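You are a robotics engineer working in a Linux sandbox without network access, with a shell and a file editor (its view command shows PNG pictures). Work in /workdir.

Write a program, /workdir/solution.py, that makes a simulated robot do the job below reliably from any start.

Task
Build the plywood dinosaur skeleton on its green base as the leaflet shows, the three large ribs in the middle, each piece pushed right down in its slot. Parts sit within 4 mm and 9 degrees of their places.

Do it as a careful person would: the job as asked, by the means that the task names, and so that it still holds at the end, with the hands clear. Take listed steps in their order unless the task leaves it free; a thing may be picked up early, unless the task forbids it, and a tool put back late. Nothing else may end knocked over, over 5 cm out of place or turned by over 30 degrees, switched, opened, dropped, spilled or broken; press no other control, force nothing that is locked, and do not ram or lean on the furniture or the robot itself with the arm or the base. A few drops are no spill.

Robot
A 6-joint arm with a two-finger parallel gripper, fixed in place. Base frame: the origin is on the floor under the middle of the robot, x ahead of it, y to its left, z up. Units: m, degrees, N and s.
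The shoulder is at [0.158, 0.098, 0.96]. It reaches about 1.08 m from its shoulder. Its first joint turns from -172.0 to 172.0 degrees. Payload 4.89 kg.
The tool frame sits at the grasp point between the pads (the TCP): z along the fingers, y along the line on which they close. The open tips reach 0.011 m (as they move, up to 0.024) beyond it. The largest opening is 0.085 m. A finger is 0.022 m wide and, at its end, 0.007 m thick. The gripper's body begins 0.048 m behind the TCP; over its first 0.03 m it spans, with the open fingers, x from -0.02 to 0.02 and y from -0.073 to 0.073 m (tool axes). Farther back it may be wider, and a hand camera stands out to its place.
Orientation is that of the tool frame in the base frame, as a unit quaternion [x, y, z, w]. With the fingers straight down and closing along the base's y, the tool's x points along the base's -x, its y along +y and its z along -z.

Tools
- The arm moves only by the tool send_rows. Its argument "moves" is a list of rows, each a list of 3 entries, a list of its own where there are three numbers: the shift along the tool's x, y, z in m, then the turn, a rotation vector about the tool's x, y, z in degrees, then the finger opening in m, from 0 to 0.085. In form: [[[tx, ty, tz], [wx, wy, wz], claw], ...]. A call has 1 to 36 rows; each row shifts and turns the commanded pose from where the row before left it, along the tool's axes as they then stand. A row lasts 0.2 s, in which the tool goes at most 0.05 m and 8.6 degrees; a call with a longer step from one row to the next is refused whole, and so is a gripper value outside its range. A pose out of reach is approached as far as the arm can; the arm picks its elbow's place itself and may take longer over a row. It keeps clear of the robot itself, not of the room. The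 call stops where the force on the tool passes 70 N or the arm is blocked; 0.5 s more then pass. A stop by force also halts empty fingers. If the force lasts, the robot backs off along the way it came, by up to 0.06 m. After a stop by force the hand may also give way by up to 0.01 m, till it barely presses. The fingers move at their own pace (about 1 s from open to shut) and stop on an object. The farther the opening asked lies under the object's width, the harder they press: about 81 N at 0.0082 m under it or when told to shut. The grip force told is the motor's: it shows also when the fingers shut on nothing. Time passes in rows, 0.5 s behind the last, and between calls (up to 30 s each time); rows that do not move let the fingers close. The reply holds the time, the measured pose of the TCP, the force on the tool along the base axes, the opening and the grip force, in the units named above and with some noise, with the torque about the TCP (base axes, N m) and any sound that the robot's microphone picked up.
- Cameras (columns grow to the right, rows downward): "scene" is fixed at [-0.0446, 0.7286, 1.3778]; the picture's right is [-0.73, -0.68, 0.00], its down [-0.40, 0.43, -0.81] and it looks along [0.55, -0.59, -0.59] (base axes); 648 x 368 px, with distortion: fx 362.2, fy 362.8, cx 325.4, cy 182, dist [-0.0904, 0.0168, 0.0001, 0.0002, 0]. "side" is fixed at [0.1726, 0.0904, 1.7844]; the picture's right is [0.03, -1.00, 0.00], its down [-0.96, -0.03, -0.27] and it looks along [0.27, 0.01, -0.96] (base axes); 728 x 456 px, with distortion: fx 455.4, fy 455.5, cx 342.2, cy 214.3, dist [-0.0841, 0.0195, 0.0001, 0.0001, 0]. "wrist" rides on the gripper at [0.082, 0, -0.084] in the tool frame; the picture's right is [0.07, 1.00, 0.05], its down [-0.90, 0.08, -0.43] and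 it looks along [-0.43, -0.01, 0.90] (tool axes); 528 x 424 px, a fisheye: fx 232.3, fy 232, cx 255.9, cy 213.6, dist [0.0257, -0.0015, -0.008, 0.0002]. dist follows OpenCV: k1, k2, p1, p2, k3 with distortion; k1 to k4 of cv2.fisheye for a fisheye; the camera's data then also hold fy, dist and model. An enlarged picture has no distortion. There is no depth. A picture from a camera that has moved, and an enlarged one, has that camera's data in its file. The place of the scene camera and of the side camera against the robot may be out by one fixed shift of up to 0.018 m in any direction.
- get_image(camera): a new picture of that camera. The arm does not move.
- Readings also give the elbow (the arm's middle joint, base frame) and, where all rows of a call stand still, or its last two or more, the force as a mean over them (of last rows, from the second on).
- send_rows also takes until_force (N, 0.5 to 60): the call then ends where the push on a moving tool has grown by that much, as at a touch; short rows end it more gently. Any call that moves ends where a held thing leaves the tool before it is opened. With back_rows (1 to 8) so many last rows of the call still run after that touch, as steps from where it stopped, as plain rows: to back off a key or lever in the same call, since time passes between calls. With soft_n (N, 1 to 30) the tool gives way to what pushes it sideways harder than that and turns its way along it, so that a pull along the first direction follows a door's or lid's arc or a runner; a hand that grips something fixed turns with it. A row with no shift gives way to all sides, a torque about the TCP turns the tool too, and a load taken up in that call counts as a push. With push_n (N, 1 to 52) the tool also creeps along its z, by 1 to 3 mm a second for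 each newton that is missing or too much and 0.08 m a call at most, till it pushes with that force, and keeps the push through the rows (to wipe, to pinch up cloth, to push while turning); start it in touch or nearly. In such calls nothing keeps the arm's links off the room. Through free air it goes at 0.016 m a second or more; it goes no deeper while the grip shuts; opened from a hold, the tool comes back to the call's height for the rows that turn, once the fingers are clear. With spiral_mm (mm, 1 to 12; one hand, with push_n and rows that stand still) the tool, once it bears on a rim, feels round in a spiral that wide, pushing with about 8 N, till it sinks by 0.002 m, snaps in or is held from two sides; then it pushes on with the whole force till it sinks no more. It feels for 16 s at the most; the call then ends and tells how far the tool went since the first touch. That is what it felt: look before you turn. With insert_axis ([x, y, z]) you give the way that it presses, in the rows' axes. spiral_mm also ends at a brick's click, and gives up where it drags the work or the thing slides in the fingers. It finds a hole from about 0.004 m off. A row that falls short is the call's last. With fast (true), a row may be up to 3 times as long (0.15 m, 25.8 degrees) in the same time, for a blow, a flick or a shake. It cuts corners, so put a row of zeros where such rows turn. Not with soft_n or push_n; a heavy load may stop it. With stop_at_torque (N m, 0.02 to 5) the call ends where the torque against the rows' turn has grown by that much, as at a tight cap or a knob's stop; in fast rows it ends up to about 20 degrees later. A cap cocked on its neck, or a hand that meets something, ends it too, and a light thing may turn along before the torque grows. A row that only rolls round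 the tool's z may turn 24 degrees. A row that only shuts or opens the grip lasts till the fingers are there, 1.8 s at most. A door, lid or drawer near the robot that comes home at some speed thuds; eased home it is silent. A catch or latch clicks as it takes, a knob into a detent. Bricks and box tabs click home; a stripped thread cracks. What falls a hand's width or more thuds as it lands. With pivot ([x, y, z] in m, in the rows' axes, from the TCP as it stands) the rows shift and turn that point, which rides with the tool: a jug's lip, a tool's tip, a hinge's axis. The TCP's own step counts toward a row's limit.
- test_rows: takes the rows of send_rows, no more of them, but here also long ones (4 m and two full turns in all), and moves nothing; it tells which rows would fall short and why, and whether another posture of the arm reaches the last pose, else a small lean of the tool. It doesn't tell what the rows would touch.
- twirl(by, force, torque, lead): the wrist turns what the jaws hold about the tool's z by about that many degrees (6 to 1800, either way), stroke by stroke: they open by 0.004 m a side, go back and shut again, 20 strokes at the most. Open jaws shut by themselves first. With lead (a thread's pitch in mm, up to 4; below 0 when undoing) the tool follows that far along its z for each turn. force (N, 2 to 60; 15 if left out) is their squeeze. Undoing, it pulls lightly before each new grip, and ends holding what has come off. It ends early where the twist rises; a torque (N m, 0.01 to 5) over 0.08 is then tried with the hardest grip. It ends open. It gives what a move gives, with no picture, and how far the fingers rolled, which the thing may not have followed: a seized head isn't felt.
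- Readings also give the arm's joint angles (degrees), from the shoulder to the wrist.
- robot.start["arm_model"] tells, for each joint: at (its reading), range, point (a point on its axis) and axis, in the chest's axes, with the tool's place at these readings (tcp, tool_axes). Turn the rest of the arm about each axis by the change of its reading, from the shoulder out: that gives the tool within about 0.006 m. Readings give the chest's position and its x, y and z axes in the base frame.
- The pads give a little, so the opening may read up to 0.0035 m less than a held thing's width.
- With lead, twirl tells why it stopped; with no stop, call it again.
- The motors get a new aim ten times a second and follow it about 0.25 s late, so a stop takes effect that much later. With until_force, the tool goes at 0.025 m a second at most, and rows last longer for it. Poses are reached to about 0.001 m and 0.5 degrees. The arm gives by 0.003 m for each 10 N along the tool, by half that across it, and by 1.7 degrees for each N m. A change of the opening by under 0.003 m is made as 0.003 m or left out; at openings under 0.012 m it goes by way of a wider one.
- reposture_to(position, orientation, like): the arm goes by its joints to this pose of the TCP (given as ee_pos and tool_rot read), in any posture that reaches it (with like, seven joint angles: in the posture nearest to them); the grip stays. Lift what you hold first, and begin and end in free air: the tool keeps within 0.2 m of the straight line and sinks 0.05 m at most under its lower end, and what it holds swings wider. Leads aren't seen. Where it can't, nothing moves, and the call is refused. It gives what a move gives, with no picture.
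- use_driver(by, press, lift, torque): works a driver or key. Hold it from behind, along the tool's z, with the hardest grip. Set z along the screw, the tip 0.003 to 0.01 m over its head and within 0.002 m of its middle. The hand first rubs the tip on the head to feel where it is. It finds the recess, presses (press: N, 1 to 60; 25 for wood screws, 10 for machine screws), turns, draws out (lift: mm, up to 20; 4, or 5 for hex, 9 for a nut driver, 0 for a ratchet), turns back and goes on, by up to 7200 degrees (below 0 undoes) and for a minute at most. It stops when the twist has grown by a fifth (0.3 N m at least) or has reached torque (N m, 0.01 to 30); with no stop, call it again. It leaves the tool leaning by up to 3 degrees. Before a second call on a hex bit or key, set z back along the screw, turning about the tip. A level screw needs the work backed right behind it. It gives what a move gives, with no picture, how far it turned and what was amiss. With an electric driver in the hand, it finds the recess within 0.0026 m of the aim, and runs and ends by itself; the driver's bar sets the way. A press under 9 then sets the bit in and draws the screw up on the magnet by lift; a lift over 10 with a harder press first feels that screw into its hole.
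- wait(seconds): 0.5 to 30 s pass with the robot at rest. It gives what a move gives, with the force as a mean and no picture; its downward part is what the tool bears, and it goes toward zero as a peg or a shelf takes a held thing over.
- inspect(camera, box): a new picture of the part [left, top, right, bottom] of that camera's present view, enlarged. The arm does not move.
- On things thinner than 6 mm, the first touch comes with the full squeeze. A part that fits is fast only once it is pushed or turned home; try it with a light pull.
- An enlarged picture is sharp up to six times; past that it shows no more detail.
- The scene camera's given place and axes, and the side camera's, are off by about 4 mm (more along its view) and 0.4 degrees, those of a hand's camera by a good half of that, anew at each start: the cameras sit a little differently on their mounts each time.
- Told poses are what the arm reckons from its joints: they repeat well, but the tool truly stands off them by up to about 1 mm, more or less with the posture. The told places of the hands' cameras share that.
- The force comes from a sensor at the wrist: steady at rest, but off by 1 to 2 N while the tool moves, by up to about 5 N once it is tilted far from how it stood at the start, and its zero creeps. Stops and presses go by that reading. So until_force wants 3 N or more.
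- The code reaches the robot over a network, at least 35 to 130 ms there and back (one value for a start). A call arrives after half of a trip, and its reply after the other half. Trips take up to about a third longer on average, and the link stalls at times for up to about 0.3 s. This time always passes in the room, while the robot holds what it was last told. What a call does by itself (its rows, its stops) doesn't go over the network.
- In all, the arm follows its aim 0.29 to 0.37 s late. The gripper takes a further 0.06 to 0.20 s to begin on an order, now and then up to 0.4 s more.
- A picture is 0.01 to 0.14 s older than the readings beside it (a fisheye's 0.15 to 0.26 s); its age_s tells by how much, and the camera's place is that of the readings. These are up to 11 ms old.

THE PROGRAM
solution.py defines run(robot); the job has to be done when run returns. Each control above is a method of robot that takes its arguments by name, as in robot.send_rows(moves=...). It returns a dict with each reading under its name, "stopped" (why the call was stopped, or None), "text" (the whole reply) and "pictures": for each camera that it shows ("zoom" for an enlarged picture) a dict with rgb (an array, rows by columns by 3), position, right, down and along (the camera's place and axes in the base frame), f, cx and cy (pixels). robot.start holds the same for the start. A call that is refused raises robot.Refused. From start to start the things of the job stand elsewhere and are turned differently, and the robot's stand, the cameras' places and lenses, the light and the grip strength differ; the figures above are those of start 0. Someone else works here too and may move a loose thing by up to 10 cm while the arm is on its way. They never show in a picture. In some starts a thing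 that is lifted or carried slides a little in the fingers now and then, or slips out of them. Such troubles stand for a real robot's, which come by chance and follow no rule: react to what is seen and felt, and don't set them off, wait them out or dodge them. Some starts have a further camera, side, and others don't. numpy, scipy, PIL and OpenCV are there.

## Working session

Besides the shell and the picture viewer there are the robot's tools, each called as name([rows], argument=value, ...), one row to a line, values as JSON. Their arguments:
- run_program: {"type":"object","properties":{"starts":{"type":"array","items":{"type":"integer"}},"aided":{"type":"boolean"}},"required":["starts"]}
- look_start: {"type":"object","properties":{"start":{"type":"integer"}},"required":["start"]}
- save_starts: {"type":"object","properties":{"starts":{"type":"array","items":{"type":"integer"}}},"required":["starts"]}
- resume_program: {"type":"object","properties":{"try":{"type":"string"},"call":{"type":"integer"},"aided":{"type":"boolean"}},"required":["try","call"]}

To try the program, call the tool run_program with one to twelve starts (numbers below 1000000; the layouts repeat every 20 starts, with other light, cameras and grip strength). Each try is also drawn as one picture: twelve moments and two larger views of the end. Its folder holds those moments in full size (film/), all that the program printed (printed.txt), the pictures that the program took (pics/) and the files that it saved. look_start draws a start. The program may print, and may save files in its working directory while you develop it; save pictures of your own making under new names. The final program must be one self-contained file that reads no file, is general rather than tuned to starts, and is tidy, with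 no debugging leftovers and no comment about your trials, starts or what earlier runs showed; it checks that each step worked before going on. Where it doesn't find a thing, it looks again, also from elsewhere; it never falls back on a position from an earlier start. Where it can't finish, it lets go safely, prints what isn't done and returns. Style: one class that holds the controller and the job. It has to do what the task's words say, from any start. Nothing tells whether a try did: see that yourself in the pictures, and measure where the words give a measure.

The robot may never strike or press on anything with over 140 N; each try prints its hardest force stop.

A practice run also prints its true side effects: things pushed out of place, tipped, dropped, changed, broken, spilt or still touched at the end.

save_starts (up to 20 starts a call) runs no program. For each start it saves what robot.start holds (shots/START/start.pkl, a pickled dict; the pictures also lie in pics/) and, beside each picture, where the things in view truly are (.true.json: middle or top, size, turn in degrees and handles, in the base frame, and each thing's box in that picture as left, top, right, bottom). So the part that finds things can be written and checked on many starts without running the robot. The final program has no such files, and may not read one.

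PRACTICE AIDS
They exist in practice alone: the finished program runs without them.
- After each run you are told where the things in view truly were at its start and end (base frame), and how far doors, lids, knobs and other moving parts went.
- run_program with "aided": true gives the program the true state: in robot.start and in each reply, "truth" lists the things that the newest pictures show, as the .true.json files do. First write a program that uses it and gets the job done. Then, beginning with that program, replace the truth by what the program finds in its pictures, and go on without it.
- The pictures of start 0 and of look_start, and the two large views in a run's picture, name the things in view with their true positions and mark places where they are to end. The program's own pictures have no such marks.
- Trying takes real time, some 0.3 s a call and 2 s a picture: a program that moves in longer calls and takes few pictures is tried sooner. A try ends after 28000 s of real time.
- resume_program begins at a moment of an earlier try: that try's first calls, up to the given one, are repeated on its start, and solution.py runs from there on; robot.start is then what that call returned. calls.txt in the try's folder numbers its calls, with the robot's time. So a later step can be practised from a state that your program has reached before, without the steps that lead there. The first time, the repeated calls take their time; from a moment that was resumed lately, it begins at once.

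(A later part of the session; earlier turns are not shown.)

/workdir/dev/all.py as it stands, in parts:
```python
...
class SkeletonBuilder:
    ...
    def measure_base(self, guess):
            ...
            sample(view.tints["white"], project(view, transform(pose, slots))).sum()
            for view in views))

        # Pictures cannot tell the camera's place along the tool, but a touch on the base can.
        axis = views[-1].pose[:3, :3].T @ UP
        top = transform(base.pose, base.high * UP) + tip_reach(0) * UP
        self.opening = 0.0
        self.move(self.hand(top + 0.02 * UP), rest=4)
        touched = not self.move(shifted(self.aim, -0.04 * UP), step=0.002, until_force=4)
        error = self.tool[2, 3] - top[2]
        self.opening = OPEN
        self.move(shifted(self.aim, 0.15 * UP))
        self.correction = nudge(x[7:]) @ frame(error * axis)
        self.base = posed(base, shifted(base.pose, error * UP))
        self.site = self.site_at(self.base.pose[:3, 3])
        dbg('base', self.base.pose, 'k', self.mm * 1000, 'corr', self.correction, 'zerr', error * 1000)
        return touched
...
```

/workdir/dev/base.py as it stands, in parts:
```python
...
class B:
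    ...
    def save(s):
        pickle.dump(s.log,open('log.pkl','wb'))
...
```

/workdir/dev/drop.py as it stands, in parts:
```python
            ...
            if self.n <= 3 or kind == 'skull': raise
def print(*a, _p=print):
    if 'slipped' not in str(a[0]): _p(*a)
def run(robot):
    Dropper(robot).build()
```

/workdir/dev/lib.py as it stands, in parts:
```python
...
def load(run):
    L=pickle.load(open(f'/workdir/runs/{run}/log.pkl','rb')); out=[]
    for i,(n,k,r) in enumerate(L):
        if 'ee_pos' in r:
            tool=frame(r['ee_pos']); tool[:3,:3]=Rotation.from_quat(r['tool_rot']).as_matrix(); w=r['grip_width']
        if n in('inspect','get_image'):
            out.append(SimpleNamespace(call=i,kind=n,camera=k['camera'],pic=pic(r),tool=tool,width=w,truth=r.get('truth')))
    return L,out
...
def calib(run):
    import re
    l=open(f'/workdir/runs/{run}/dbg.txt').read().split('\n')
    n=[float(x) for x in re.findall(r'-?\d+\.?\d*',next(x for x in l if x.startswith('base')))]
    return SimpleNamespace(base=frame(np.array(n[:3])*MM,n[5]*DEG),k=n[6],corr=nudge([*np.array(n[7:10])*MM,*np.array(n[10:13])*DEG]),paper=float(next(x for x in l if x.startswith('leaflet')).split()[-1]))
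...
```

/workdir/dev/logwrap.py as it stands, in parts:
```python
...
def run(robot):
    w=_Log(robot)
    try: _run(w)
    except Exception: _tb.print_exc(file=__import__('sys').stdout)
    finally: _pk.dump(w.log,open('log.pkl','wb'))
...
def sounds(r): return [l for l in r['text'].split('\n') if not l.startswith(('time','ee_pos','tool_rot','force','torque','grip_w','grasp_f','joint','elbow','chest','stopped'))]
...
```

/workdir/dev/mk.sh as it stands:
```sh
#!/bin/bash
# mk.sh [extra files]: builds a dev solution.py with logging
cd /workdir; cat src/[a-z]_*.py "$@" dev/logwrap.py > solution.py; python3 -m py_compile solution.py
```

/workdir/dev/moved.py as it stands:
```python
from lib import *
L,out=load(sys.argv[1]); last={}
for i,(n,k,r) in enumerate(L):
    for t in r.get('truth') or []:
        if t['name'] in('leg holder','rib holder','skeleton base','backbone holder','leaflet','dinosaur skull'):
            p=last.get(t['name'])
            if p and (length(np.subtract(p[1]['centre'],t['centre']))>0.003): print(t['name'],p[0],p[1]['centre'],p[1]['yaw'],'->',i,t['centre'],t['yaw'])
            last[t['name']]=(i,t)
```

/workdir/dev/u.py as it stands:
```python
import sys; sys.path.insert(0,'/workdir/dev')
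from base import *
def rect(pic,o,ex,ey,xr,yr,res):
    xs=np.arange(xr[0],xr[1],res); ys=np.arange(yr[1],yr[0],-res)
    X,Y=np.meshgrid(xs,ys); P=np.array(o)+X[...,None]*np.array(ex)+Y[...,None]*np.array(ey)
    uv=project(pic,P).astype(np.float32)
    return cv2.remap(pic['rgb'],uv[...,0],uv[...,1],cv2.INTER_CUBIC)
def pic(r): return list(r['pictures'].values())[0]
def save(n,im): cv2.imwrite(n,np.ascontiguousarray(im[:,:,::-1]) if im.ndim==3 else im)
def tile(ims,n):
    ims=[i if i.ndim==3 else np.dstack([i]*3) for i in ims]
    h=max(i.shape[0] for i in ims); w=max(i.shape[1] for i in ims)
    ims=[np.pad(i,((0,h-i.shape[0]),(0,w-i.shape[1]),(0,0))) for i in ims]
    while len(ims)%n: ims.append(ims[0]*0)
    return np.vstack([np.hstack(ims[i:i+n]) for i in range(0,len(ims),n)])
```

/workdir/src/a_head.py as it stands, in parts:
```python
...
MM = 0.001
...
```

run_program(starts=[1,2], aided=true)

```text
start 1: the program ran to its end; ended at 32 s after 16 calls; force stops 0; side effects: none; picture: runs/017_start1/film.png
truly, at the start (base frame, m): small leg frame middle [0.195, 0.69, 0.792], turned 135.0 degrees; large leg frame middle [0.235, 0.73, 0.797], turned 135.0 degrees; large rib middle [0.639, 0.294, 0.786], turned 115.0 degrees; large rib middle [0.676, 0.213, 0.786], turned 115.0 degrees; large rib middle [0.708, 0.277, 0.786], turned 115.0 degrees; small rib middle [0.588, 0.271, 0.777], turned 115.0 degrees; small rib middle [0.626, 0.19, 0.777], turned 115.0 degrees; tail bone middle [0.531, 0.263, 0.762], turned 115.0 degrees; tail bone middle [0.556, 0.207, 0.762], turned 115.0 degrees; tail bone middle [0.582, 0.151, 0.762], turned 115.0 degrees; neck frill middle [0.156, 0.65, 0.779], turned 135.0 degrees; horn piece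 middle [0.158, 0.57, 0.768], turned 135.0 degrees; dinosaur skull middle [0.285, 0.853, 0.758], turned -60.0 degrees; dinosaur backbone middle [0.325, 0.374, 0.783], turned -53.0 degrees; leg holder middle [0.176, 0.67, 0.743], turned -45.0 degrees; backbone holder middle [0.324, 0.374, 0.774], turned -53.0 degrees
truly, at the end (base frame, m): small leg frame middle [0.195, 0.69, 0.792], turned 135.0 degrees; large leg frame middle [0.235, 0.73, 0.797], turned 135.0 degrees; large rib middle [0.639, 0.294, 0.786], turned 115.0 degrees; large rib middle [0.676, 0.213, 0.786], turned 115.0 degrees; large rib middle [0.708, 0.277, 0.786], turned 115.0 degrees; small rib middle [0.588, 0.271, 0.777], turned 115.0 degrees; small rib middle [0.626, 0.19, 0.777], turned 115.0 degrees; tail bone middle [0.531, 0.263, 0.762], turned 115.0 degrees; tail bone middle [0.556, 0.207, 0.762], turned 115.0 degrees; tail bone middle [0.582, 0.151, 0.762], turned 115.0 degrees; neck frill middle [0.156, 0.65, 0.779], turned 135.0 degrees; horn piece middle [0.158, 0.57, 0.768], turned 135.0 degrees; dinosaur skull middle [0.285, 0.853, 0.758], turned -60.0 degrees; dinosaur backbone middle [0.325, 0.374, 0.783], turned -53.0 degrees; skeleton base middle [0.443, 0.499, 0.743], turned -49.0 degrees; leaflet middle [0.531, 0.669, 0.865], turned -47.0 degrees
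Traceback (most recent call last):
  File "solution.py", line 1561, in run
    try: _run(w)
         ~~~~^^^
  File "solution.py", line 1547, in run
    Dropper(robot).build()
    ~~~~~~~~~~~~~~~~~~~~^^
  File "solution.py", line 1497, in build
    self.find_base()
    ~~~~~~~~~~~~~~^^
  File "solution.py", line 1132, in find_base
    if self.measure_base(patch[:3, 3]):
       ~~~~~~~~~~~~~~~~~^^^^^^^^^^^^^^
  File "solution.py", line 1124, in measure_base
    dbg('base', self.base.pose, 'k', self.mm * 1000, 'corr', self.correction, 'zerr', error * 1000)
    ~~~^^^^^^^^^^^^^^^^^^^^^^^^^^^^^^^^^^^^^^^^^^^^^^^^^^^^^^^^^^^^^^^^^^^^^^^^^^^^^^^^^^^^^^^^^^^^
  File "solution.py", line 1571, in dbg
    print(*map(f,a),file=open('dbg.txt','a'))
    ~~~~~^^^^^^^^^^^^^^^^^^^^^^^^^^^^^^^^^^^^
TypeError: print() got an unexpected keyword argument 'file'

start 2: the program ran to its end; ended at 30 s after 16 calls; force stops 0; side effects: none; picture: runs/017_start2/film.png
truly, at the start (base frame, m): small leg frame middle [0.257, 0.614, 0.795], turned 135.0 degrees; large leg frame middle [0.297, 0.654, 0.8], turned 135.0 degrees; large rib middle [0.647, 0.156, 0.789], turned 118.0 degrees; large rib middle [0.689, 0.076, 0.789], turned 118.0 degrees; large rib middle [0.718, 0.142, 0.789], turned 118.0 degrees; small rib middle [0.597, 0.13, 0.78], turned 118.0 degrees; small rib middle [0.639, 0.049, 0.78], turned 118.0 degrees; tail bone middle [0.539, 0.118, 0.764], turned 118.0 degrees; tail bone middle [0.568, 0.063, 0.764], turned 118.0 degrees; tail bone middle [0.597, 0.008, 0.764], turned 118.0 degrees; neck frill middle [0.217, 0.574, 0.781], turned 135.0 degrees; horn piece middle [0.218, 0.493, 0.77], turned 135.0 degrees; dinosaur skull middle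 [0.092, 0.523, 0.76], turned 134.0 degrees; dinosaur backbone middle [0.347, 0.246, 0.786], turned -61.0 degrees; skeleton base middle [0.439, 0.359, 0.745], turned -67.0 degrees; leaflet middle [0.621, 0.518, 0.879], turned -52.0 degrees
truly, at the end (base frame, m): small leg frame middle [0.257, 0.614, 0.795], turned 135.0 degrees; large leg frame middle [0.297, 0.654, 0.8], turned 135.0 degrees; large rib middle [0.647, 0.156, 0.789], turned 118.0 degrees; large rib middle [0.689, 0.076, 0.789], turned 118.0 degrees; large rib middle [0.718, 0.142, 0.789], turned 118.0 degrees; small rib middle [0.597, 0.13, 0.78], turned 118.0 degrees; small rib middle [0.639, 0.049, 0.78], turned 118.0 degrees; tail bone middle [0.539, 0.118, 0.764], turned 118.0 degrees; tail bone middle [0.568, 0.063, 0.764], turned 118.0 degrees; tail bone middle [0.597, 0.008, 0.764], turned 118.0 degrees; neck frill middle [0.217, 0.574, 0.781], turned 135.0 degrees; horn piece middle [0.218, 0.493, 0.77], turned 135.0 degrees; dinosaur skull middle [0.092, 0.523, 0.76], turned 134.0 degrees; dinosaur backbone middle [0.347, 0.246, 0.786], turned -61.0 degrees; skeleton base middle [0.439, 0.359, 0.745], turned -67.0 degrees; backbone holder middle [0.347, 0.247, 0.777], turned -61.0 degrees
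Traceback (most recent call last):
  File "solution.py", line 1561, in run
    try: _run(w)
         ~~~~^^^
  File "solution.py", line 1547, in run
    Dropper(robot).build()
    ~~~~~~~~~~~~~~~~~~~~^^
  File "solution.py", line 1497, in build
    self.find_base()
    ~~~~~~~~~~~~~~^^
  File "solution.py", line 1132, in find_base
    if self.measure_base(patch[:3, 3]):
       ~~~~~~~~~~~~~~~~~^^^^^^^^^^^^^^
  File "solution.py", line 1124, in measure_base
    dbg('base', self.base.pose, 'k', self.mm * 1000, 'corr', self.correction, 'zerr', error * 1000)
    ~~~^^^^^^^^^^^^^^^^^^^^^^^^^^^^^^^^^^^^^^^^^^^^^^^^^^^^^^^^^^^^^^^^^^^^^^^^^^^^^^^^^^^^^^^^^^^^
  File "solution.py", line 1571, in dbg
    print(*map(f,a),file=open('dbg.txt','a'))
    ~~~~~^^^^^^^^^^^^^^^^^^^^^^^^^^^^^^^^^^^^
TypeError: print() got an unexpected keyword argument 'file'
```

```bash
cd /workdir; dev/rep.py 017 | cut -c1-170 | head -150
```

```text
== 017_start1 steps 0 Dropper(robot).build()
    ~~~~~~~~~~~~~~~~~~~~^^
  File "solution.py", line 1497, in build
    self.find_base()
    ~~~~~~~~~~~~~~^^
  File "solution.py", line 1132, in find_base
    if self.measure_base(patch[:3, 3]):
       ~~~~~~~~~~~~~~~~~^^^^^^^^^^^^^^
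  File "solution.py", line 1124, in measure_base
    dbg('base', self.base.pose, 'k', self.mm * 1000, 'corr', self.correction, 'zerr', error * 1000)
    ~~~^^^^^^^^^^^^^^^^^^^^^^^^^^^^^^^^^^^^^^^^^^^^^^^^^^^^^^^^^^^^^^^^^^^^^^^^^^^^^^^^^^^^^^^^^^^^
  File "solution.py", line 1571, in dbg
    print(*map(f,a),file=open('dbg.txt','a'))
    ~~~~~^^^^^^^^^^^^^^^^^^^^^^^^^^^^^^^^^^^^
TypeError: print() got an unexpected keyword argument 'file'
== 017_start2 steps 0 Dropper(robot).build()
    ~~~~~~~~~~~~~~~~~~~~^^
  File "solution.py", line 1497, in build
    self.find_base()
    ~~~~~~~~~~~~~~^^
  File "solution.py", line 1132, in find_base
    if self.measure_base(patch[:3, 3]):
       ~~~~~~~~~~~~~~~~~^^^^^^^^^^^^^^
  File "solution.py", line 1124, in measure_base
    dbg('base', self.base.pose, 'k', self.mm * 1000, 'corr', self.correction, 'zerr', error * 1000)
    ~~~^^^^^^^^^^^^^^^^^^^^^^^^^^^^^^^^^^^^^^^^^^^^^^^^^^^^^^^^^^^^^^^^^^^^^^^^^^^^^^^^^^^^^^^^^^^^
  File "solution.py", line 1571, in dbg
    print(*map(f,a),file=open('dbg.txt','a'))
    ~~~~~^^^^^^^^^^^^^^^^^^^^^^^^^^^^^^^^^^^^
TypeError: print() got an unexpected keyword argument 'file'
```

```bash
cd /workdir && python3 - <<'E'
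s=open('dev/drop.py').read()
s=s.replace('''def print(*a, _p=print):
    if 'slipped' not in str(a[0]): _p(*a)
''','')
open('dev/drop.py','w').write(s)
E
dev/mk.sh dev/drop.py
```

```text
(no output)
```

run_program(starts=[1,2], aided=true)

```text
start 1: the program ran to its end; ended at 1653 s after 1001 calls; force stops 0; side effects: none; picture: runs/018_start1/film.png
truly, at the start (base frame, m): small leg frame middle [0.195, 0.69, 0.792], turned 135.0 degrees; large leg frame middle [0.235, 0.73, 0.797], turned 135.0 degrees; large rib middle [0.639, 0.294, 0.786], turned 115.0 degrees; large rib middle [0.676, 0.213, 0.786], turned 115.0 degrees; large rib middle [0.708, 0.277, 0.786], turned 115.0 degrees; small rib middle [0.588, 0.271, 0.777], turned 115.0 degrees; small rib middle [0.626, 0.19, 0.777], turned 115.0 degrees; tail bone middle [0.531, 0.263, 0.762], turned 115.0 degrees; tail bone middle [0.556, 0.207, 0.762], turned 115.0 degrees; tail bone middle [0.582, 0.151, 0.762], turned 115.0 degrees; neck frill middle [0.156, 0.65, 0.779], turned 135.0 degrees; horn piece middle [0.158, 0.57, 0.768], turned 135.0 degrees; dinosaur skull middle [0.285, 0.853, 0.758], turned -60.0 degrees; dinosaur backbone middle [0.325, 0.374, 0.783], turned -53.0 degrees; leg holder middle [0.176, 0.67, 0.743], turned -45.0 degrees; backbone holder middle [0.324, 0.374, 0.774], turned -53.0 degrees
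truly, at the end (base frame, m): small leg frame middle [0.402, 0.546, 0.791], turned -139.0 degrees; large leg frame middle [0.483, 0.453, 0.796], turned 41.0 degrees; large rib middle [0.559, 0.416, 0.749], turned -112.0 degrees; large rib middle [0.443, 0.5, 0.83], turned -139.0 degrees; large rib middle [0.456, 0.484, 0.831], turned 41.0 degrees; small rib middle [0.416, 0.53, 0.832], turned -140.0 degrees; small rib middle [0.469, 0.469, 0.839], turned 41.0 degrees; tail bone middle [0.5, 0.434, 0.837], turned -139.0 degrees; tail bone middle [0.515, 0.417, 0.827], turned -139.0 degrees; tail bone middle [0.53, 0.4, 0.816], turned -139.0 degrees; neck frill middle [0.386, 0.564, 0.845], turned -139.0 degrees; horn piece middle [0.158, 0.57, 0.768], turned 135.0 degrees; dinosaur skull middle [0.294, 0.772, 0.757], turned 114.0 degrees; dinosaur backbone middle [0.443, 0.499, 0.82], turned -49.0 degrees; leg holder middle [0.176, 0.671, 0.743], turned -45.0 degrees; leaflet middle [0.531, 0.669, 0.865], turned -47.0 degrees
The small leg frame slipped out of the fingers.
The large leg frame slipped out of the fingers.
The backbone slipped out of the fingers.
The large rib slipped out of the fingers.
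FAILED 4 the large rib cannot be gripped where it lies
The large rib slipped out of the fingers.
The large rib slipped out of the fingers.
The small rib slipped out of the fingers.
The small rib slipped out of the fingers.
The tail bone slipped out of the fingers.
The tail bone slipped out of the fingers.
The tail bone slipped out of the fingers.
The neck frill slipped out of the fingers.
The skull slipped out of the fingers.
FAILED 13 the skull cannot be gripped where it lies
Stopped: the skull cannot be gripped where it lies. Not put in: skull, horn piece.

start 2: the program ran to its end; ended at 1243 s after 735 calls; force stops 0; side effects: none; picture: runs/018_start2/film.png
truly, at the start (base frame, m): small leg frame middle [0.257, 0.614, 0.795], turned 135.0 degrees; large leg frame middle [0.297, 0.654, 0.8], turned 135.0 degrees; large rib middle [0.647, 0.156, 0.789], turned 118.0 degrees; large rib middle [0.689, 0.076, 0.789], turned 118.0 degrees; large rib middle [0.718, 0.142, 0.789], turned 118.0 degrees; small rib middle [0.597, 0.13, 0.78], turned 118.0 degrees; small rib middle [0.639, 0.049, 0.78], turned 118.0 degrees; tail bone middle [0.539, 0.118, 0.764], turned 118.0 degrees; tail bone middle [0.568, 0.063, 0.764], turned 118.0 degrees; tail bone middle [0.597, 0.008, 0.764], turned 118.0 degrees; neck frill middle [0.217, 0.574, 0.781], turned 135.0 degrees; horn piece middle [0.218, 0.493, 0.77], turned 135.0 degrees; dinosaur skull middle [0.092, 0.523, 0.76], turned 134.0 degrees; dinosaur backbone middle [0.347, 0.246, 0.786], turned -61.0 degrees; skeleton base middle [0.439, 0.359, 0.745], turned -67.0 degrees; leaflet middle [0.621, 0.518, 0.879], turned -52.0 degrees
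truly, at the end (base frame, m): small leg frame middle [0.415, 0.416, 0.794], turned 24.0 degrees; large leg frame middle [0.464, 0.301, 0.799], turned -157.0 degrees; large rib middle [0.647, 0.156, 0.789], turned 118.0 degrees; large rib middle [0.689, 0.076, 0.789], turned 118.0 degrees; large rib middle [0.718, 0.142, 0.789], turned 118.0 degrees; small rib middle [0.597, 0.13, 0.78], turned 118.0 degrees; small rib middle [0.639, 0.049, 0.78], turned 118.0 degrees; tail bone middle [0.539, 0.118, 0.764], turned 118.0 degrees; tail bone middle [0.568, 0.063, 0.764], turned 118.0 degrees; tail bone middle [0.597, 0.008, 0.764], turned 118.0 degrees; neck frill middle [0.21, 0.57, 0.781], turned 135.0 degrees; horn piece middle [0.211, 0.489, 0.77], turned 135.0 degrees; dinosaur skull middle [0.092, 0.523, 0.76], turned 134.0 degrees; dinosaur backbone middle [0.287, 0.399, 0.741], turned -120.0 degrees; backbone holder middle [0.347, 0.247, 0.777], turned -61.0 degrees; skeleton base middle [0.439, 0.358, 0.745], turned -67.0 degrees
The small leg frame slipped out of the fingers.
The large leg frame slipped out of the fingers.
The backbone slipped out of the fingers.
FAILED 3 the backbone could not be put in
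Stopped: the backbone could not be put in. Not put in: backbone, large rib, large rib, large rib, small rib, small rib, tail bone, tail bone, tail bone, neck frill, skull, horn piece.
```

```bash
cd /workdir; dev/rep.py 018 | grep -v slipped | cut -c1-170 | head -150
```

```text
== 018_start1 steps 13 ers.
FAILED 4 the large rib cannot be gripped where it lies
FAILED 13 the skull cannot be gripped where it lies
Stopped: the skull cannot be gripped where it lies. Not put in: skull, horn piece.
   1: DROPPED 8 44
   1: cloud 368 [0.386, 0.396, 0.747]
   1: poses small leg frame 1.885 [0.875, 0.886, 0.879, 0.891, 0.236, 0.233]
   1: FOUND small leg frame 0.8906 <426.4 348.7 741.6 | 48.7 -86.3 -85.5>
   1: plan flat w13 at[-25   6] l8/9 f6.0 c21
   1: shut 0.0133 0.01317 [-0.5, 0.2, 0.6] <0.7 -0.6 -0.4 | -0.1 0.3 0.3> lean 8.206 twist 121.2 -120.8
   1: way out [12.0, 0.0, 2.0]
   1: cloud 835 [0.707, 0.442, 0.746]
   1: poses small leg frame 3.671 [0.971, 0.971]
   1: FOUND small leg frame 0.9708 <764.8 452.8 738.6 | -64.3 -76.5 76.4>
   1: plan seat w14 at[-27  41] l36/54 f6.6 c14
   1: shut 0.0143 0.0137 [-0.2, -0.8, 0.6] <-0.1 0.2 0.0 | -0.1 -0.1 -0.3> lean 35.99 twist -7.867 7.7
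   2: DROPPED 6 152
   2: cloud 1111 [0.369, 0.451, 0.752]
   2: poses large leg frame 2.687 [0.898, 0.902, 0.897, 0.905, 0.904, 0.907]
   2: FOUND large leg frame 0.9071 <395.7 368.5 743.8 | 23.6 -111.2 -107.3>
   2: plan flat w30 at[-7 96] l5/0 f5.3 c20
   2: shut 0.0307 0.03023 [0.2, 0.3, 1.1] <-0.2 -0.5 -0.4 | 0.2 0.2 -0.1> lean 5.067 twist 163.7 -163.6
   2: cloud 1320 [0.726, 0.437, 0.747]
   2: poses large leg frame 3.591 [0.971, 0.971, 0.971, 0.971, 0.971]
   2: FOUND large leg frame 0.9715 <666.7 471.8 738.7 | -52.2 90.7 -90.5>
   2: plan seat w17 at[37 44] l45/45 f6.8 c14
   2: shut 0.0177 0.01719 [0.6, 0.7, 2.3] <0.7 0.4 0.2 | -0.0 0.1 0.0> lean 45.03 twist -37.03 37.1
   3: DROPPED 9 223
   3: cloud 106 [0.404, 0.466, 0.765]
   3: poses backbone 0.008997 [0.533, 0.312, 0.238, 0.305, 0.209, 0.279]
   3: cloud 342 [0.439, 0.499, 0.854]
   3: poses backbone 0.7916 [0.848, 0.848, 0.848, 0.412, 0.449, 0.399]
   3: FOUND backbone 0.8478 <435.5 493.7 797.3 | 2.9 6.7 129.9>
   3: shut 0.0057 0.005564 [-1.0, 0.9, 1.2] <-0.6 0.1 0.1 | 0.0 -0.1 0.1> lean 5.822 twist -90.26 90.3
   4: DROPPED 6 262
   4: cloud 373 [0.53, 0.403, 0.763]
   4: poses large rib 1.649 [0.954, 0.954, 0.954, 0.954, 0.954, 0.954]
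   4: FOUND large rib 0.9543 <563.0 367.2 783.5 | -114.5 53.7 84.5>
   4: FAILED the large rib cannot be gripped where it lies 274
   5: DROPPED 6 281
   5: cloud 560 [0.587, 0.241, 0.764]
   5: poses large rib 3.323 [0.929, 0.929, 0.928]
   5: FOUND large rib 0.9291 <582.1 284.1 753.8 | -5.3 125.1 -124.6>
   5: plan flat w47 at[ 3 67] l18/18 f9.1 c23
   5: shut 0.0476 0.04744 [-0.4, -0.8, 4.1] <0.0 -0.2 -0.6 | -0.3 0.2 -0.1> lean 17.98 twist -165.5 165.6
   5: cloud 369 [0.719, 0.441, 0.744]
   5: poses large rib 3.52 [0.967, 0.967, 0.967, 0.967]
   5: FOUND large rib 0.9669 <685.4 478.4 739.0 | 86.1 31.5 31.6>
   5: plan seat w13 at[ 0 81] l45/45 f4.7 c12
   5: shut 0.0127 0.01298 [-0.6, -0.2, 2.8] <0.5 -0.4 -0.2 | -0.2 0.3 0.0> lean 45.11 twist -50.58 50.6
   6: DROPPED 9 378
   6: cloud 578 [0.566, 0.489, 0.766]
   6: poses large rib 1.951 [0.932, 0.932, 0.933, 0.932]
   6: FOUND large rib 0.9328 <604.0 500.1 803.1 | 131.1 -62.5 -45.5>
   6: plan flat w9 at[32 27] l27/27 f5.1 c19
   6: shut 0.0091 0.009274 [-0.5, -0.3, 1.6] <-0.1 0.2 -0.1 | 0.2 -0.2 0.1> lean 27.17 twist 3.033 -2.8
   6: cloud 407 [0.26, 0.512, 0.745]
   6: poses large rib 3.524 [0.965, 0.965, 0.965]
   6: FOUND large rib 0.9654 <215.7 538.0 738.9 | -52.3 90.8 -90.5>
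   6: plan up w74 at[ 0 29] l36/54 f4.0 c11
   6: shut 0.0744 0.07419 [-0.2, 0.4, 2.9] <-0.0 -0.2 -1.0 | -0.1 0.2 0.1> lean 36.05 twist 112.1 -111.9
   7: DROPPED 10 622
   7: cloud 539 [0.551, 0.423, 0.756]
   7: poses small rib 1.807 [0.363, 0.345, 0.362, 0.383, 0.348, 0.289]
   7: cloud 579 [0.54, 0.324, 0.753]
   7: poses small rib 3.303 [0.942, 0.942]
   7: FOUND small rib 0.942 <522.0 355.0 738.6 | 73.0 19.7 26.1>
   7: plan seat w13 at[ 0 62] l21/54 f4.5 c11
   7: shut 0.0133 0.01298 [-0.5, -0.2, 4.4] <0.6 0.4 -0.1 | -0.0 -0.0 0.2> lean 20.82 twist -68.15 68.4
   8: fit small rib 1 0.3465 <1.2 -0.7 -0.0 | -0.4 -0.6 1.1>
   8: cloud 212 [0.627, 0.188, 0.78]
   8: poses small rib 1.723 [0.941]
   8: FOUND small rib 0.9414 <627.0 188.6 741.4 | 0.2 -0.2 114.5>
   8: DROPPED 6 677
   8: cloud 271 [0.594, 0.252, 0.786]
   8: poses small rib 2.047 [0.933]
   8: FOUND small rib 0.9326 <593.5 252.2 750.8 | 0.1 0.2 -89.1>
   9: DROPPED 9 710
   9: cloud 635 [0.554, 0.423, 0.756]
   9: poses tail bone 2.475 [0.458, 0.454, 0.475, 0.298, 0.273]
   9: cloud 188 [0.438, 0.212, 0.745]
   9: poses tail bone 3.69 [0.943, 0.943]
   9: FOUND tail bone 0.9429 <421.2 214.1 738.7 | 77.6 53.8 54.1>
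   9: plan seat w39 at[ 0 16] l45/45 f4.5 c12
   9: shut 0.0387 0.03895 [-0.5, 1.0, 4.6] <0.5 -0.0 -0.2 | 0.1 0.0 -0.0> lean 44.79 twist -15.75 15.7
   10: DROPPED 6 751
   10: cloud 156 [0.532, 0.362, 0.745]
   10: poses tail bone 2.75 [0.931, 0.931]
   10: FOUND tail bone 0.9306 <521.8 377.3 739.0 | -34.9 106.5 -105.9>
   10: plan flat w43 at[ 4 20] l27/27 f9.5 c24
   10: shut 0.0432 0.04314 [-0.2, -0.3, 3.5] <-0.6 -0.3 -0.3 | 0.2 -0.3 -0.0> lean 27.37 twist 35.93 -35.9
   10: way out [-10.392, 6.0, 2.0]
   10: cloud 192 [0.715, 0.448, 0.746]
   10: poses tail bone 3.687 [0.94]
   10: FOUND tail bone 0.9405 <709.0 464.8 738.8 | -20.6 116.7 -116.3>
   10: plan seat w39 at[ 0 16] l45/45 f4.5 c12
   10: shut 0.0387 0.03895 [-0.1, 0.4, 2.0] <0.5 0.1 -0.6 | -0.1 -0.1 0.0> lean 45.18 twist -78.04 78.1
   11: DROPPED 9 842
   11: cloud 309 [0.548, 0.423, 0.756]
   11: poses tail bone 2.42 [0.529]
   11: cloud 264 [0.627, 0.428, 0.747]
   11: poses tail bone 3.692 [0.94, 0.94, 0.94]
   11: FOUND tail bone 0.9402 <652.6 420.8 738.8 | 53.8 -89.8 -89.8>
   11: plan flat w39 at[ 0 16] l0/0 f4.5 c17
   11: cloud 201 [0.714, 0.447, 0.747]
   11: poses tail bone 3.691 [0.94, 0.94]
   11: FOUND tail bone 0.9405 <708.1 464.1 738.3 | 89.3 15.8 15.8>
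   11: plan seat w39 at[ 0 16] l45/45 f4.5 c12
   11: shut 0.0387 0.03895 [1.0, 0.9, 4.3] <0.6 0.5 -0.7 | 0.0 0.1 0.0> lean 45.27 twist -77.65 77.6
   12: DROPPED 4 920
   12: cloud 2199 [0.128, 0.624, 0.77]
   12: poses neck frill 3.65 [0.937, 0.937, 0.937, 0.417, 0.329]
   12: FOUND neck frill 0.9369 <142.6 651.9 753.4 | 86.8 -28.2 -28.2>
   12: plan seat w76 at[-10  43] l54/48 f6.6 c16
   12: shut 0.0759 0.07558 [0.6, -1.2, 0.2] <0.6 -0.3 0.1 | -0.1 0.2 0.0> lean 54.02 twist 122 -121.9
   13: DROPPED 9 959
   13: cloud 281 [0.451, 0.655, 0.803]
   13: poses skull 0.2529 [0.347, 0.367, 0.526, 0.359, 0.317, 0.353]
   13: cloud 405 [0.288, 0.793, 0.764]
   13: poses skull 1.802 [0.189, 0.252, 0.213, 0.394, 0.251, 0.418]
   13: cloud 32 [0.382, 0.709, 0.767]
   13: poses skull 0 [0.5, 0.288, 0.211, 0.214, 0.335, 0.375]
   13: cloud 134 [0.477, 0.629, 0.81]
   13: poses skull 0.1873 [0.461, 0.581, 0.341, 0.361, 0.349, 0.354]
   13: cloud 115 [0.305, 0.742, 0.764]
   13: poses skull 1.735 [0.466, 0.44, 0.367, 0.949, 0.36, 0.445]
   13: FOUND skull 0.9492 <294.3 771.9 779.1 | -150.3 98.1 1.4>
   13: FAILED the skull cannot be gripped where it lies 1001
FAILED 3 the backbone could not be put in
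Stopped: the backbone could not be put in. Not put in: backbone, large rib, large rib, large rib, small rib, small rib, tail bone, tail bone, tail bone, neck frill, skull
   1: DROPPED 4 44
   1: cloud 916 [0.287, 0.622, 0.791]
   1: poses small leg frame 1.899 [0.939, 0.939, 0.939]
   1: FOUND small leg frame 0.9392 <267.8 599.2 752.8 | 13.2 42.4 126.1>
   1: plan seat w71 at[ 0 52] l12/37 f1.5 c5
   1: shut 0.0707 0.07092 [-0.9, -0.3, 1.2] <-0.4 0.9 0.7 | 0.2 -0.0 0.3> lean 11.86 twist 165.3 -165.2
   1: way out [-10.392, -6.0, 2.0]
   1: in (0, 0) <5.4 1.6 -7.1 | 0.1 0.1 -0.2> [-3.8, -1.3, 2.6]
   1: in (0, 0) <5.0 0.8 -6.6 | -0.3 -0.2 0.2> [-2.8, -1.3, 1.6]
   1: in (0, 1.2) <4.7 1.6 -8.3 | 0.4 -0.0 -0.1> [-2.8, -1.5, 2.5]
   1: in (0, -1.2) <5.6 1.0 -7.0 | -0.1 0.5 0.2> [-3.2, -1.6, 2.1]
   1: in (1.5, 0) <6.0 -0.3 -6.9 | -0.1 -0.3 0.0> [-2.9, -1.6, 2.0]
   1: in (-1.5, 0) <3.9 1.1 -6.3 | -0.2 0.1 0.0> [-3.6, -2.0, 2.3]
   1: in (0, 2.4) <4.9 1.2 -9.6 | -0.0 0.0 -0.1> [-3.7, -1.2, 3.0]
   1: in (0, -2.4) <7.8 2.2 -6.9 | 0.2 -0.1 -0.0> [-4.1, -1.5, 2.8]
   1: in (2, 1.2) <5.6 -1.0 -8.6 | 0.2 0.1 0.1> [-2.1, -2.4, 2.7]
   1: in (2, -1.2) <5.9 -1.2 -6.4 | -0.4 -0.1 0.2> [-3.9, -1.1, 1.3]
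   1: in (-2, 1.2) <5.2 4.2 -9.4 | 0.4 -0.2 -0.3> [-2.8, -2.0, 3.3]
   1: in (-2, -1.2) <5.5 2.6 -7.5 | -0.1 0.2 0.1> [-3.1, -0.2, 2.0]
   1: in (4, 0) <6.5 -2.0 -9.2 | -0.1 0.2 0.2> [-4.2, -2.1, 3.2]
```

```bash
cd /workdir && dev/rep.py 018 2 | grep -v -E "slipped|cloud|: in " | cut -c1-150 | tail -n +10 | head -70; echo; grep -n -A14 "plan seat w71" runs/018_start2/dbg.txt | head -20 | cut -c1-130; echo; grep -A200 "plan up w74" runs/018_start1/dbg.txt | head -40 | cut -c1-110; awk '{print $4}' runs/018_start1/calls.txt | sort | uniq -c
```

```text
   1: poses small leg frame 3.601 [0.969, 0.969, 0.969, 0.969, 0.969]
   1: FOUND small leg frame 0.9694 <787.3 203.2 740.4 | -64.1 76.8 -76.9>
   1: plan flat w71 at[ 0 52] l0/0 f3.5 c15
   1: poses small leg frame 3.679 [0.966, 0.966, 0.966]
   1: FOUND small leg frame 0.9659 <731.7 275.0 740.0 | -52.5 90.6 -90.7>
   1: plan flat w71 at[ 0 52] l0/0 f3.5 c15
   1: poses small leg frame 3.685 [0.966, 0.966, 0.966, 0.966]
   1: FOUND small leg frame 0.9658 <732.5 275.5 740.0 | -52.2 90.9 -90.9>
   1: plan flat w71 at[ 0 52] l0/0 f3.5 c16
   1: poses small leg frame 3.645 [0.959, 0.96, 0.96, 0.959, 0.96]
   1: FOUND small leg frame 0.9596 <758.8 297.7 740.1 | 89.2 15.8 15.8>
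   1: plan flat w71 at[ 0 52] l0/0 f4.5 c17
   1: poses small leg frame 3.655 [0.971, 0.971, 0.971, 0.971, 0.971, 0.971]
   1: FOUND small leg frame 0.9715 <758.7 297.7 740.3 | 88.9 15.8 15.7>
   1: plan seat w71 at[ 0 52] l45/46 f4.5 c12
   1: shut 0.0707 0.07092 [2.8, 1.6, 2.1] <0.5 0.4 -1.0 | 0.1 -0.0 0.0> lean 44.96 twist -48.37 48.3
   2: fit leg holder 4 0.4957 <-2.1 -2.0 -0.0 | -0.0 0.0 0.4>
   2: MOVED leg holder
   2: DROPPED 9 393
   2: poses large leg frame 3.549 [0.966, 0.966, 0.966]
   2: FOUND large leg frame 0.966 <341.7 515.0 746.4 | 62.6 68.4 63.7>
   2: plan flat w31 at[-7 98] l8/0 f5.3 c20
   2: shut 0.0317 0.03066 [-0.3, 0.8, 1.2] <1.0 -0.4 0.0 | -0.1 0.2 -0.1> lean 8.048 twist 40.66 -40.7
   2: poses large leg frame 3.634 [0.967, 0.967, 0.967, 0.967]
   2: FOUND large leg frame 0.9674 <727.5 277.8 740.4 | 81.1 46.6 46.8>
   2: plan seat w22 at[35 72] l45/46 f6.6 c14
   2: shut 0.0229 0.02206 [2.5, 1.6, 1.2] <0.7 0.5 -0.2 | -0.1 -0.2 -0.2> lean 45.11 twist -34.21 34.2
   3: DROPPED 6 477
   3: poses backbone 2.381 [0.762, 0.762, 0.762, 0.762, 0.764, 0.762]
   3: FOUND backbone 0.7644 <430.4 321.9 773.6 | -71.2 -109.5 67.6>
   3: plan flat w28 at[62 45] l27/0 f6.8 c58
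   3: shut 0.0283 0.02787 [0.8, -0.9, -1.1] <0.2 -0.5 0.9 | -0.1 -0.2 -0.1> lean 26.79 twist 49.32 -49.7
   3: poses backbone 2.406 [0.852, 0.848, 0.848, 0.846, 0.848, 0.375]
   3: FOUND backbone 0.8521 <317.9 381.3 741.7 | -81.7 -47.0 46.5>
   3: plan flat w26 at[-11  60] l1/0 f3.9 c54
   3: poses backbone 2.454 [0.852, 0.854, 0.852, 0.855, 0.855, 0.855]
   3: FOUND backbone 0.8555 <318.9 382.2 741.8 | -81.7 -47.2 46.6>
   3: plan flat w26 at[-11  60] l1/0 f3.9 c54
   3: poses backbone 2.463 [0.857, 0.857, 0.857, 0.857, 0.855, 0.857]
   3: FOUND backbone 0.8571 <318.3 381.7 741.7 | -81.6 -47.3 46.6>
   3: plan flat w26 at[-11  60] l1/0 f3.9 c54
   3: poses backbone 2.447 [0.843, 0.845, 0.841, 0.841, 0.843, 0.843]
   3: FOUND backbone 0.845 <318.2 382.0 741.2 | -81.3 -46.9 46.6>
   3: plan flat w26 at[-11  60] l0/0 f3.9 c54
   3: poses backbone 2.466 [0.854, 0.854, 0.854, 0.85, 0.852, 0.848]
   3: FOUND backbone 0.8544 <319.1 381.9 741.6 | -81.6 -46.9 46.5>
   3: plan flat w26 at[-11  60] l1/0 f3.9 c54
   3: poses backbone 2.479 [0.861, 0.861, 0.861, 0.859, 0.859, 0.861]
   3: FOUND backbone 0.8607 <319.5 382.2 741.8 | -81.6 -47.3 46.7>
   3: plan flat w26 at[-11  60] l1/0 f3.9 c54
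   3: poses backbone 2.46 [0.831, 0.831, 0.832, 0.831, 0.832, 0.831]
   3: FOUND backbone 0.8324 <318.4 382.1 741.5 | -81.8 -47.3 46.5>
   3: plan flat w26 at[-11  60] l1/0 f3.9 c54
   3: poses backbone 2.468 [0.854, 0.854, 0.852, 0.854, 0.85, 0.854]
   3: FOUND backbone 0.8541 <318.5 382.5 741.6 | -81.7 -47.1 46.5>
   3: plan flat w26 at[-11  60] l1/0 f3.9 c54
   3: FAILED the backbone could not be put in 735

21:  plan seat w71 at[ 0 52] l12/37 f1.5 c5
22-  shut 0.0707 0.07092 [-0.9, -0.3, 1.2] <-0.4 0.9 0.7 | 0.2 -0.0 0.3> lean 11.86 twist 165.3 -165.2
23-  way out [-10.392, -6.0, 2.0]
24-   slid <-0.6 -0.1 0.9 | -0.5 -0.4 0.2>
25-      truth [0.115, -0.326, 0.912] 0 0.1894
26-   fit base 1 0.9306 <0.2 0.3 0.0 | -0.0 0.0 -0.0>
27-   slid <0.3 0.0 -0.5 | 0.2 0.0 0.3>
28-      truth [0.106, -0.63, 0.543] 1 0.4898
29-   fit base 1 0.9718 <-0.2 -0.2 0.0 | -0.0 0.0 0.0>
30-   miss [-1.092, -0.217, 0.0]
31-   miss [0.408, 0.483, 0.0]
32-  in (0, 0) <5.4 1.6 -7.1 | 0.1 0.1 -0.2> [-3.8, -1.3, 2.6]
33-   slid <-0.2 -0.0 0.5 | -0.1 -0.2 -0.0>
34-      truth [0.291, -0.749, 0.84] 0 0.1912
35-   fit base 1 0.9713 <0.1 0.1 -0.0 | -0.0 0.0 0.1>
--
177:  plan seat w71 at[ 0 52] l45/46 f4.5 c12
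178-  shut 0.0707 0.07092 [2.8, 1.6, 2.1] <0.5 0.4 -1.0 | 0.1 -0.0 0.0> lean 44.96 twist -48.37 48.3
179-   slid <0.0 0.0 0.3 | -0.4 -0.1 0.1>
180-      truth [0.109, 0.469, -0.041] 1 0.6338

  plan up w74 at[ 0 29] l36/54 f4.0 c11
  shut 0.0744 0.07419 [-0.2, 0.4, 2.9] <-0.0 -0.2 -1.0 | -0.1 0.2 0.1> lean 36.05 twist 112.1 -111.9
   slid <0.3 0.5 -0.2 | -0.0 0.2 0.2>
      truth [-0.354, 0.661, 0.189] 0 0.1126
   slid <-0.1 -0.0 0.2 | 0.0 0.1 -0.1>
      truth [-0.103, -0.156, 0.139] 0 0.1744
   miss [-0.425, -0.75, -0.0]
   miss [0.675, 0.35, -0.0]
   miss [-0.325, 0.25, -0.0]
  in (0, 0) <-0.3 0.1 -0.5 | -0.1 0.4 -0.0> [-0.2, 1.2, 3.1]
   fit large rib 1 0.9818 <-0.5 -0.2 0.4 | -0.9 0.1 -0.1>
      truth [-0.247, -1.949, -0.117] 1 0.9213
  shut 0.0127 0.01298 [-0.3, -0.2, 1.0] <-0.2 0.6 0.6 | -0.1 0.2 -0.3> lean 0.9213 twist 105.2 -105.4
   slid <0.2 0.1 0.6 | 0.1 -0.1 0.2>
      truth [-0.134, -0.362, 0.728] 1 0.3647
   fit base 5 0.9701 <-0.4 -0.2 0.0 | 0.0 0.0 -0.0>
   slid <0.5 0.3 -0.2 | 0.1 -0.0 -0.0>
      truth [-0.127, 0.401, 0.044] 1 0.4391
   fit base 5 0.9824 <0.1 -0.3 0.0 | 0.0 0.0 0.1>
   miss [0.507, -0.051, 0.0]
  in (0, 0) <0.3 -0.1 -0.0 | -0.0 -0.1 -0.0> [-0.4, -0.2, 1.7]
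   fit large rib 1 0.9615 <0.4 -0.4 0.6 | 0.2 -0.0 -0.1>
      truth [-0.084, 1.14, -0.462] 0 0.2254
STEP small rib 844.8 615
   fit rib holder 6 0.7341 <-0.2 -0.1 0.1 | -0.0 -0.0 0.0>
   fit small rib 1 0.94 <-0.0 0.0 0.0 | -0.1 0.0 0.0>
      truth [0.713, 0.492, -0.412] 0 0.1327
  shut 0.0127 0.01298 [-0.2, 0.4, 1.0] <0.3 -0.3 0.9 | -0.1 0.1 -0.2> lean 0.1327 twist 10.39 -10.6
DROPPED 10 622
   cloud 539 [0.551, 0.423, 0.756]
   poses small rib 1.807 [0.363, 0.345, 0.362, 0.383, 0.348, 0.289]
   cloud 579 [0.54, 0.324, 0.753]
   poses small rib 3.303 [0.942, 0.942]
FOUND small rib 0.942 <522.0 355.0 738.6 | 73.0 19.7 26.1>
      truth [0.294, -0.049, 0.54] 74 74.81
  plan seat w13 at[ 0 62] l21/54 f4.5 c11
  shut 0.0133 0.01298 [-0.5, -0.2, 4.4] <0.6 0.4 -0.1 | -0.0 -0.0 0.2> lean 20.82 twist -68.15 68.4
   slid <0.4 0.1 0.1 | -0.3 0.2 0.6>
      truth [0.106, -0.377, 0.213] 1 0.8347
   fit base 6 0.9601 <0.2 0.3 -0.0 | 0.0 -0.0 0.0>
     76 get_image
    150 inspect
    447 send_rows
    328 test_rows
```

```bash
cd /workdir/dev && python3 - <<'E'
from lib import *
import collections,re
for run in('018_start1','018_start2'):
    L,out=load(run)
    c=collections.Counter(re.sub(r'-?\d+\.?\d*','#',re.sub(r'joint (\d)',lambda m:'joint_'+'ABCDEFGH'[int(m[1])],r['text']))[:260] for n,k,r in L if n=='test_rows')
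    for t,n in c.most_common(5): print(n,t.replace('\n',' | '))
    if run.endswith('2'):
        for i in range(52,84):
            n,k,r=L[i]
            if n=='send_rows': print(i,len(k['moves']),k.get('until_force'),r['ee_pos'],r['force'],r['stopped'])
    ims=[]
    for call in ((274,1001) if run.endswith('1') else (56,)):
        o=[o for o in out if o.call<call][-3:]
        globals().setdefault('I',[]).extend(cv2.resize(x.pic['rgb'],(380,340)) for x in o)
save('a.png',tile(I,3))
E
python3 moved.py 018_start2
```

```text
328 every row is in reach
115 every row is in reach
33 would fall short: row #, # (row #: the arm would meet the robot's body; short by # m and # degrees; no clear posture reaches the last pose from here; it does with the tool turned by [#, #, #] degrees about the base axes)
2 would fall short: row #, #, # (row #: the arm would meet the robot's body; short by # m and # degrees; no clear posture reaches the last pose from here; it does with the tool turned by [#, #, #] degrees about the base axes)
52 20 None [0.2661, 0.5873, 0.8854] [0.5, 0.6, 0.7] None
54 20 None [0.327, 0.6197, 0.8853] [-0.3, -0.4, 0.6] None
60 13 None [0.2823, 0.6271, 0.8352] [-0.4, -0.1, 1.2] None
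61 10 6 [0.2875, 0.6215, 0.8003] [-0.5, -0.4, 0.8] None
62 2 None [0.2875, 0.6216, 0.8006] [-0.9, -0.3, 1.2] None
63 6 None [0.2769, 0.6156, 0.8326] [-0.5, -1.1, -0.1] None
64 22 None [0.413, 0.4198, 0.93] [-3.0, -2.1, 2.1] None
66 5 None [0.4128, 0.42, 0.8198] [-3.1, -2.0, 2.5] None
68 3 None [0.4138, 0.4199, 0.8124] [-3.6, -1.7, 2.1] None
69 3 None [0.4123, 0.4192, 0.8125] [-2.9, -1.9, 2.7] None
70 7 5 [0.4127, 0.4194, 0.8083] [-3.8, -1.3, 2.6] stopped in row 3: the force on the tool changed by as much as was asked; the commanded pose now lies on the row's line, as far along as the tool got
71 3 None [0.4126, 0.4192, 0.82] [-2.4, -2.3, 1.3] None
73 3 None [0.4116, 0.4196, 0.8135] [-4.4, -1.3, 2.7] None
74 3 None [0.4128, 0.4201, 0.8134] [-4.3, -1.3, 3.0] None
75 7 5 [0.413, 0.4198, 0.8081] [-2.8, -1.3, 1.6] stopped in row 4: the force on the tool changed by as much as was asked; the commanded pose now lies on the row's line, as far along as the tool got
76 3 None [0.4122, 0.42, 0.8198] [-3.4, -1.8, 2.1] None
78 3 None [0.4128, 0.421, 0.8125] [-3.2, -1.8, 2.4] None
79 3 None [0.4115, 0.4205, 0.8127] [-2.8, -1.9, 2.1] None
80 3 None [0.4118, 0.4213, 0.8123] [-2.6, -2.2, 2.2] None
81 7 5 [0.4121, 0.4209, 0.8088] [-2.8, -1.5, 2.5] stopped in row 3: the force on the tool changed by as much as was asked; the commanded pose now lies on the row's line, as far along as the tool got
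82 3 None [0.4126, 0.4199, 0.82] [-3.0, -1.3, 1.7] None
leg holder 62 [0.237, 0.594, 0.745] -45.0 -> 63 [0.23, 0.59, 0.745] -45.0
```

View /workdir/dev/a.png

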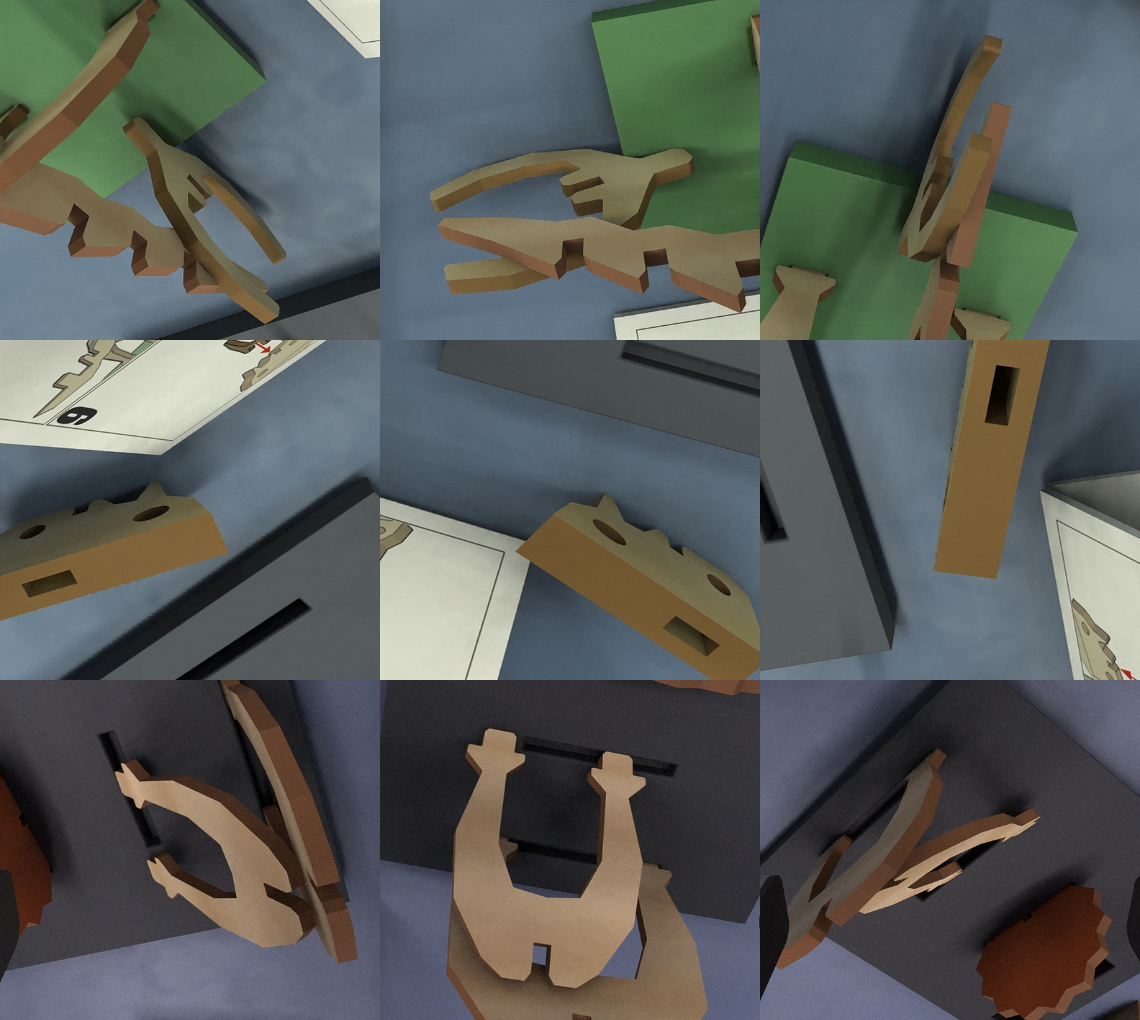

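```bash
cd /workdir
grep -h "  in " runs/013_start{6,7,11}/dbg.txt | awk '$5<-2' | head; cat > dev/x2.py <<'E'

def run(robot):
    def show(n,r): print(n,r['ee_pos'],r['force'],r.get('mean force'),r['torque'],r['stopped'] and r['stopped'][:60],[l for l in sounds(r) if not l.startswith('mean')])
    r=robot.start; R=Rotation.from_quat(r['tool_rot']).as_matrix(); d=-R[2]
    rows=lambda mm,n:[[(d*mm*MM).tolist(),[0,0,0],0.0]]*n
    show('start',r)
    robot.inspect(camera='wrist',box=[170,150,330,280])
    for i in range(13):
        r=robot.send_rows(moves=rows(1.2,1)+rows(0,3)); show(i,r)
        if r['force'][2]>25: break
        if i in(3,5):
            p=robot.inspect(camera='wrist',box=[170,150,330,280]); print([(t['name'],t['centre'],t['yaw'],t.get('tilt')) for t in p['truth'] if t['name'] in('small leg frame','skeleton base')])
    p=robot.inspect(camera='wrist',box=[170,150,330,280]); print([(t['name'],t['centre'],t['yaw'],t.get('tilt')) for t in p['truth'] if t['name'] in('small leg frame','skeleton base')])
E
dev/mk.sh dev/x2.py
```

```text
  in False <-0.5 -0.0 -10.2 | -0.3 -0.0 0.2> [0.1, -0.2, -0.1]
  in False <-1.2 0.3 -12.3 | -0.1 -0.0 0.2> [-0.4, -0.3, 0.5]
  in False <-0.8 -0.4 -11.3 | 0.2 -0.0 -0.2> [-0.4, -0.4, 1.2]
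  in False <0.3 0.3 -10.5 | -0.1 0.1 -0.3> [-0.2, 0.3, 1.5]
```

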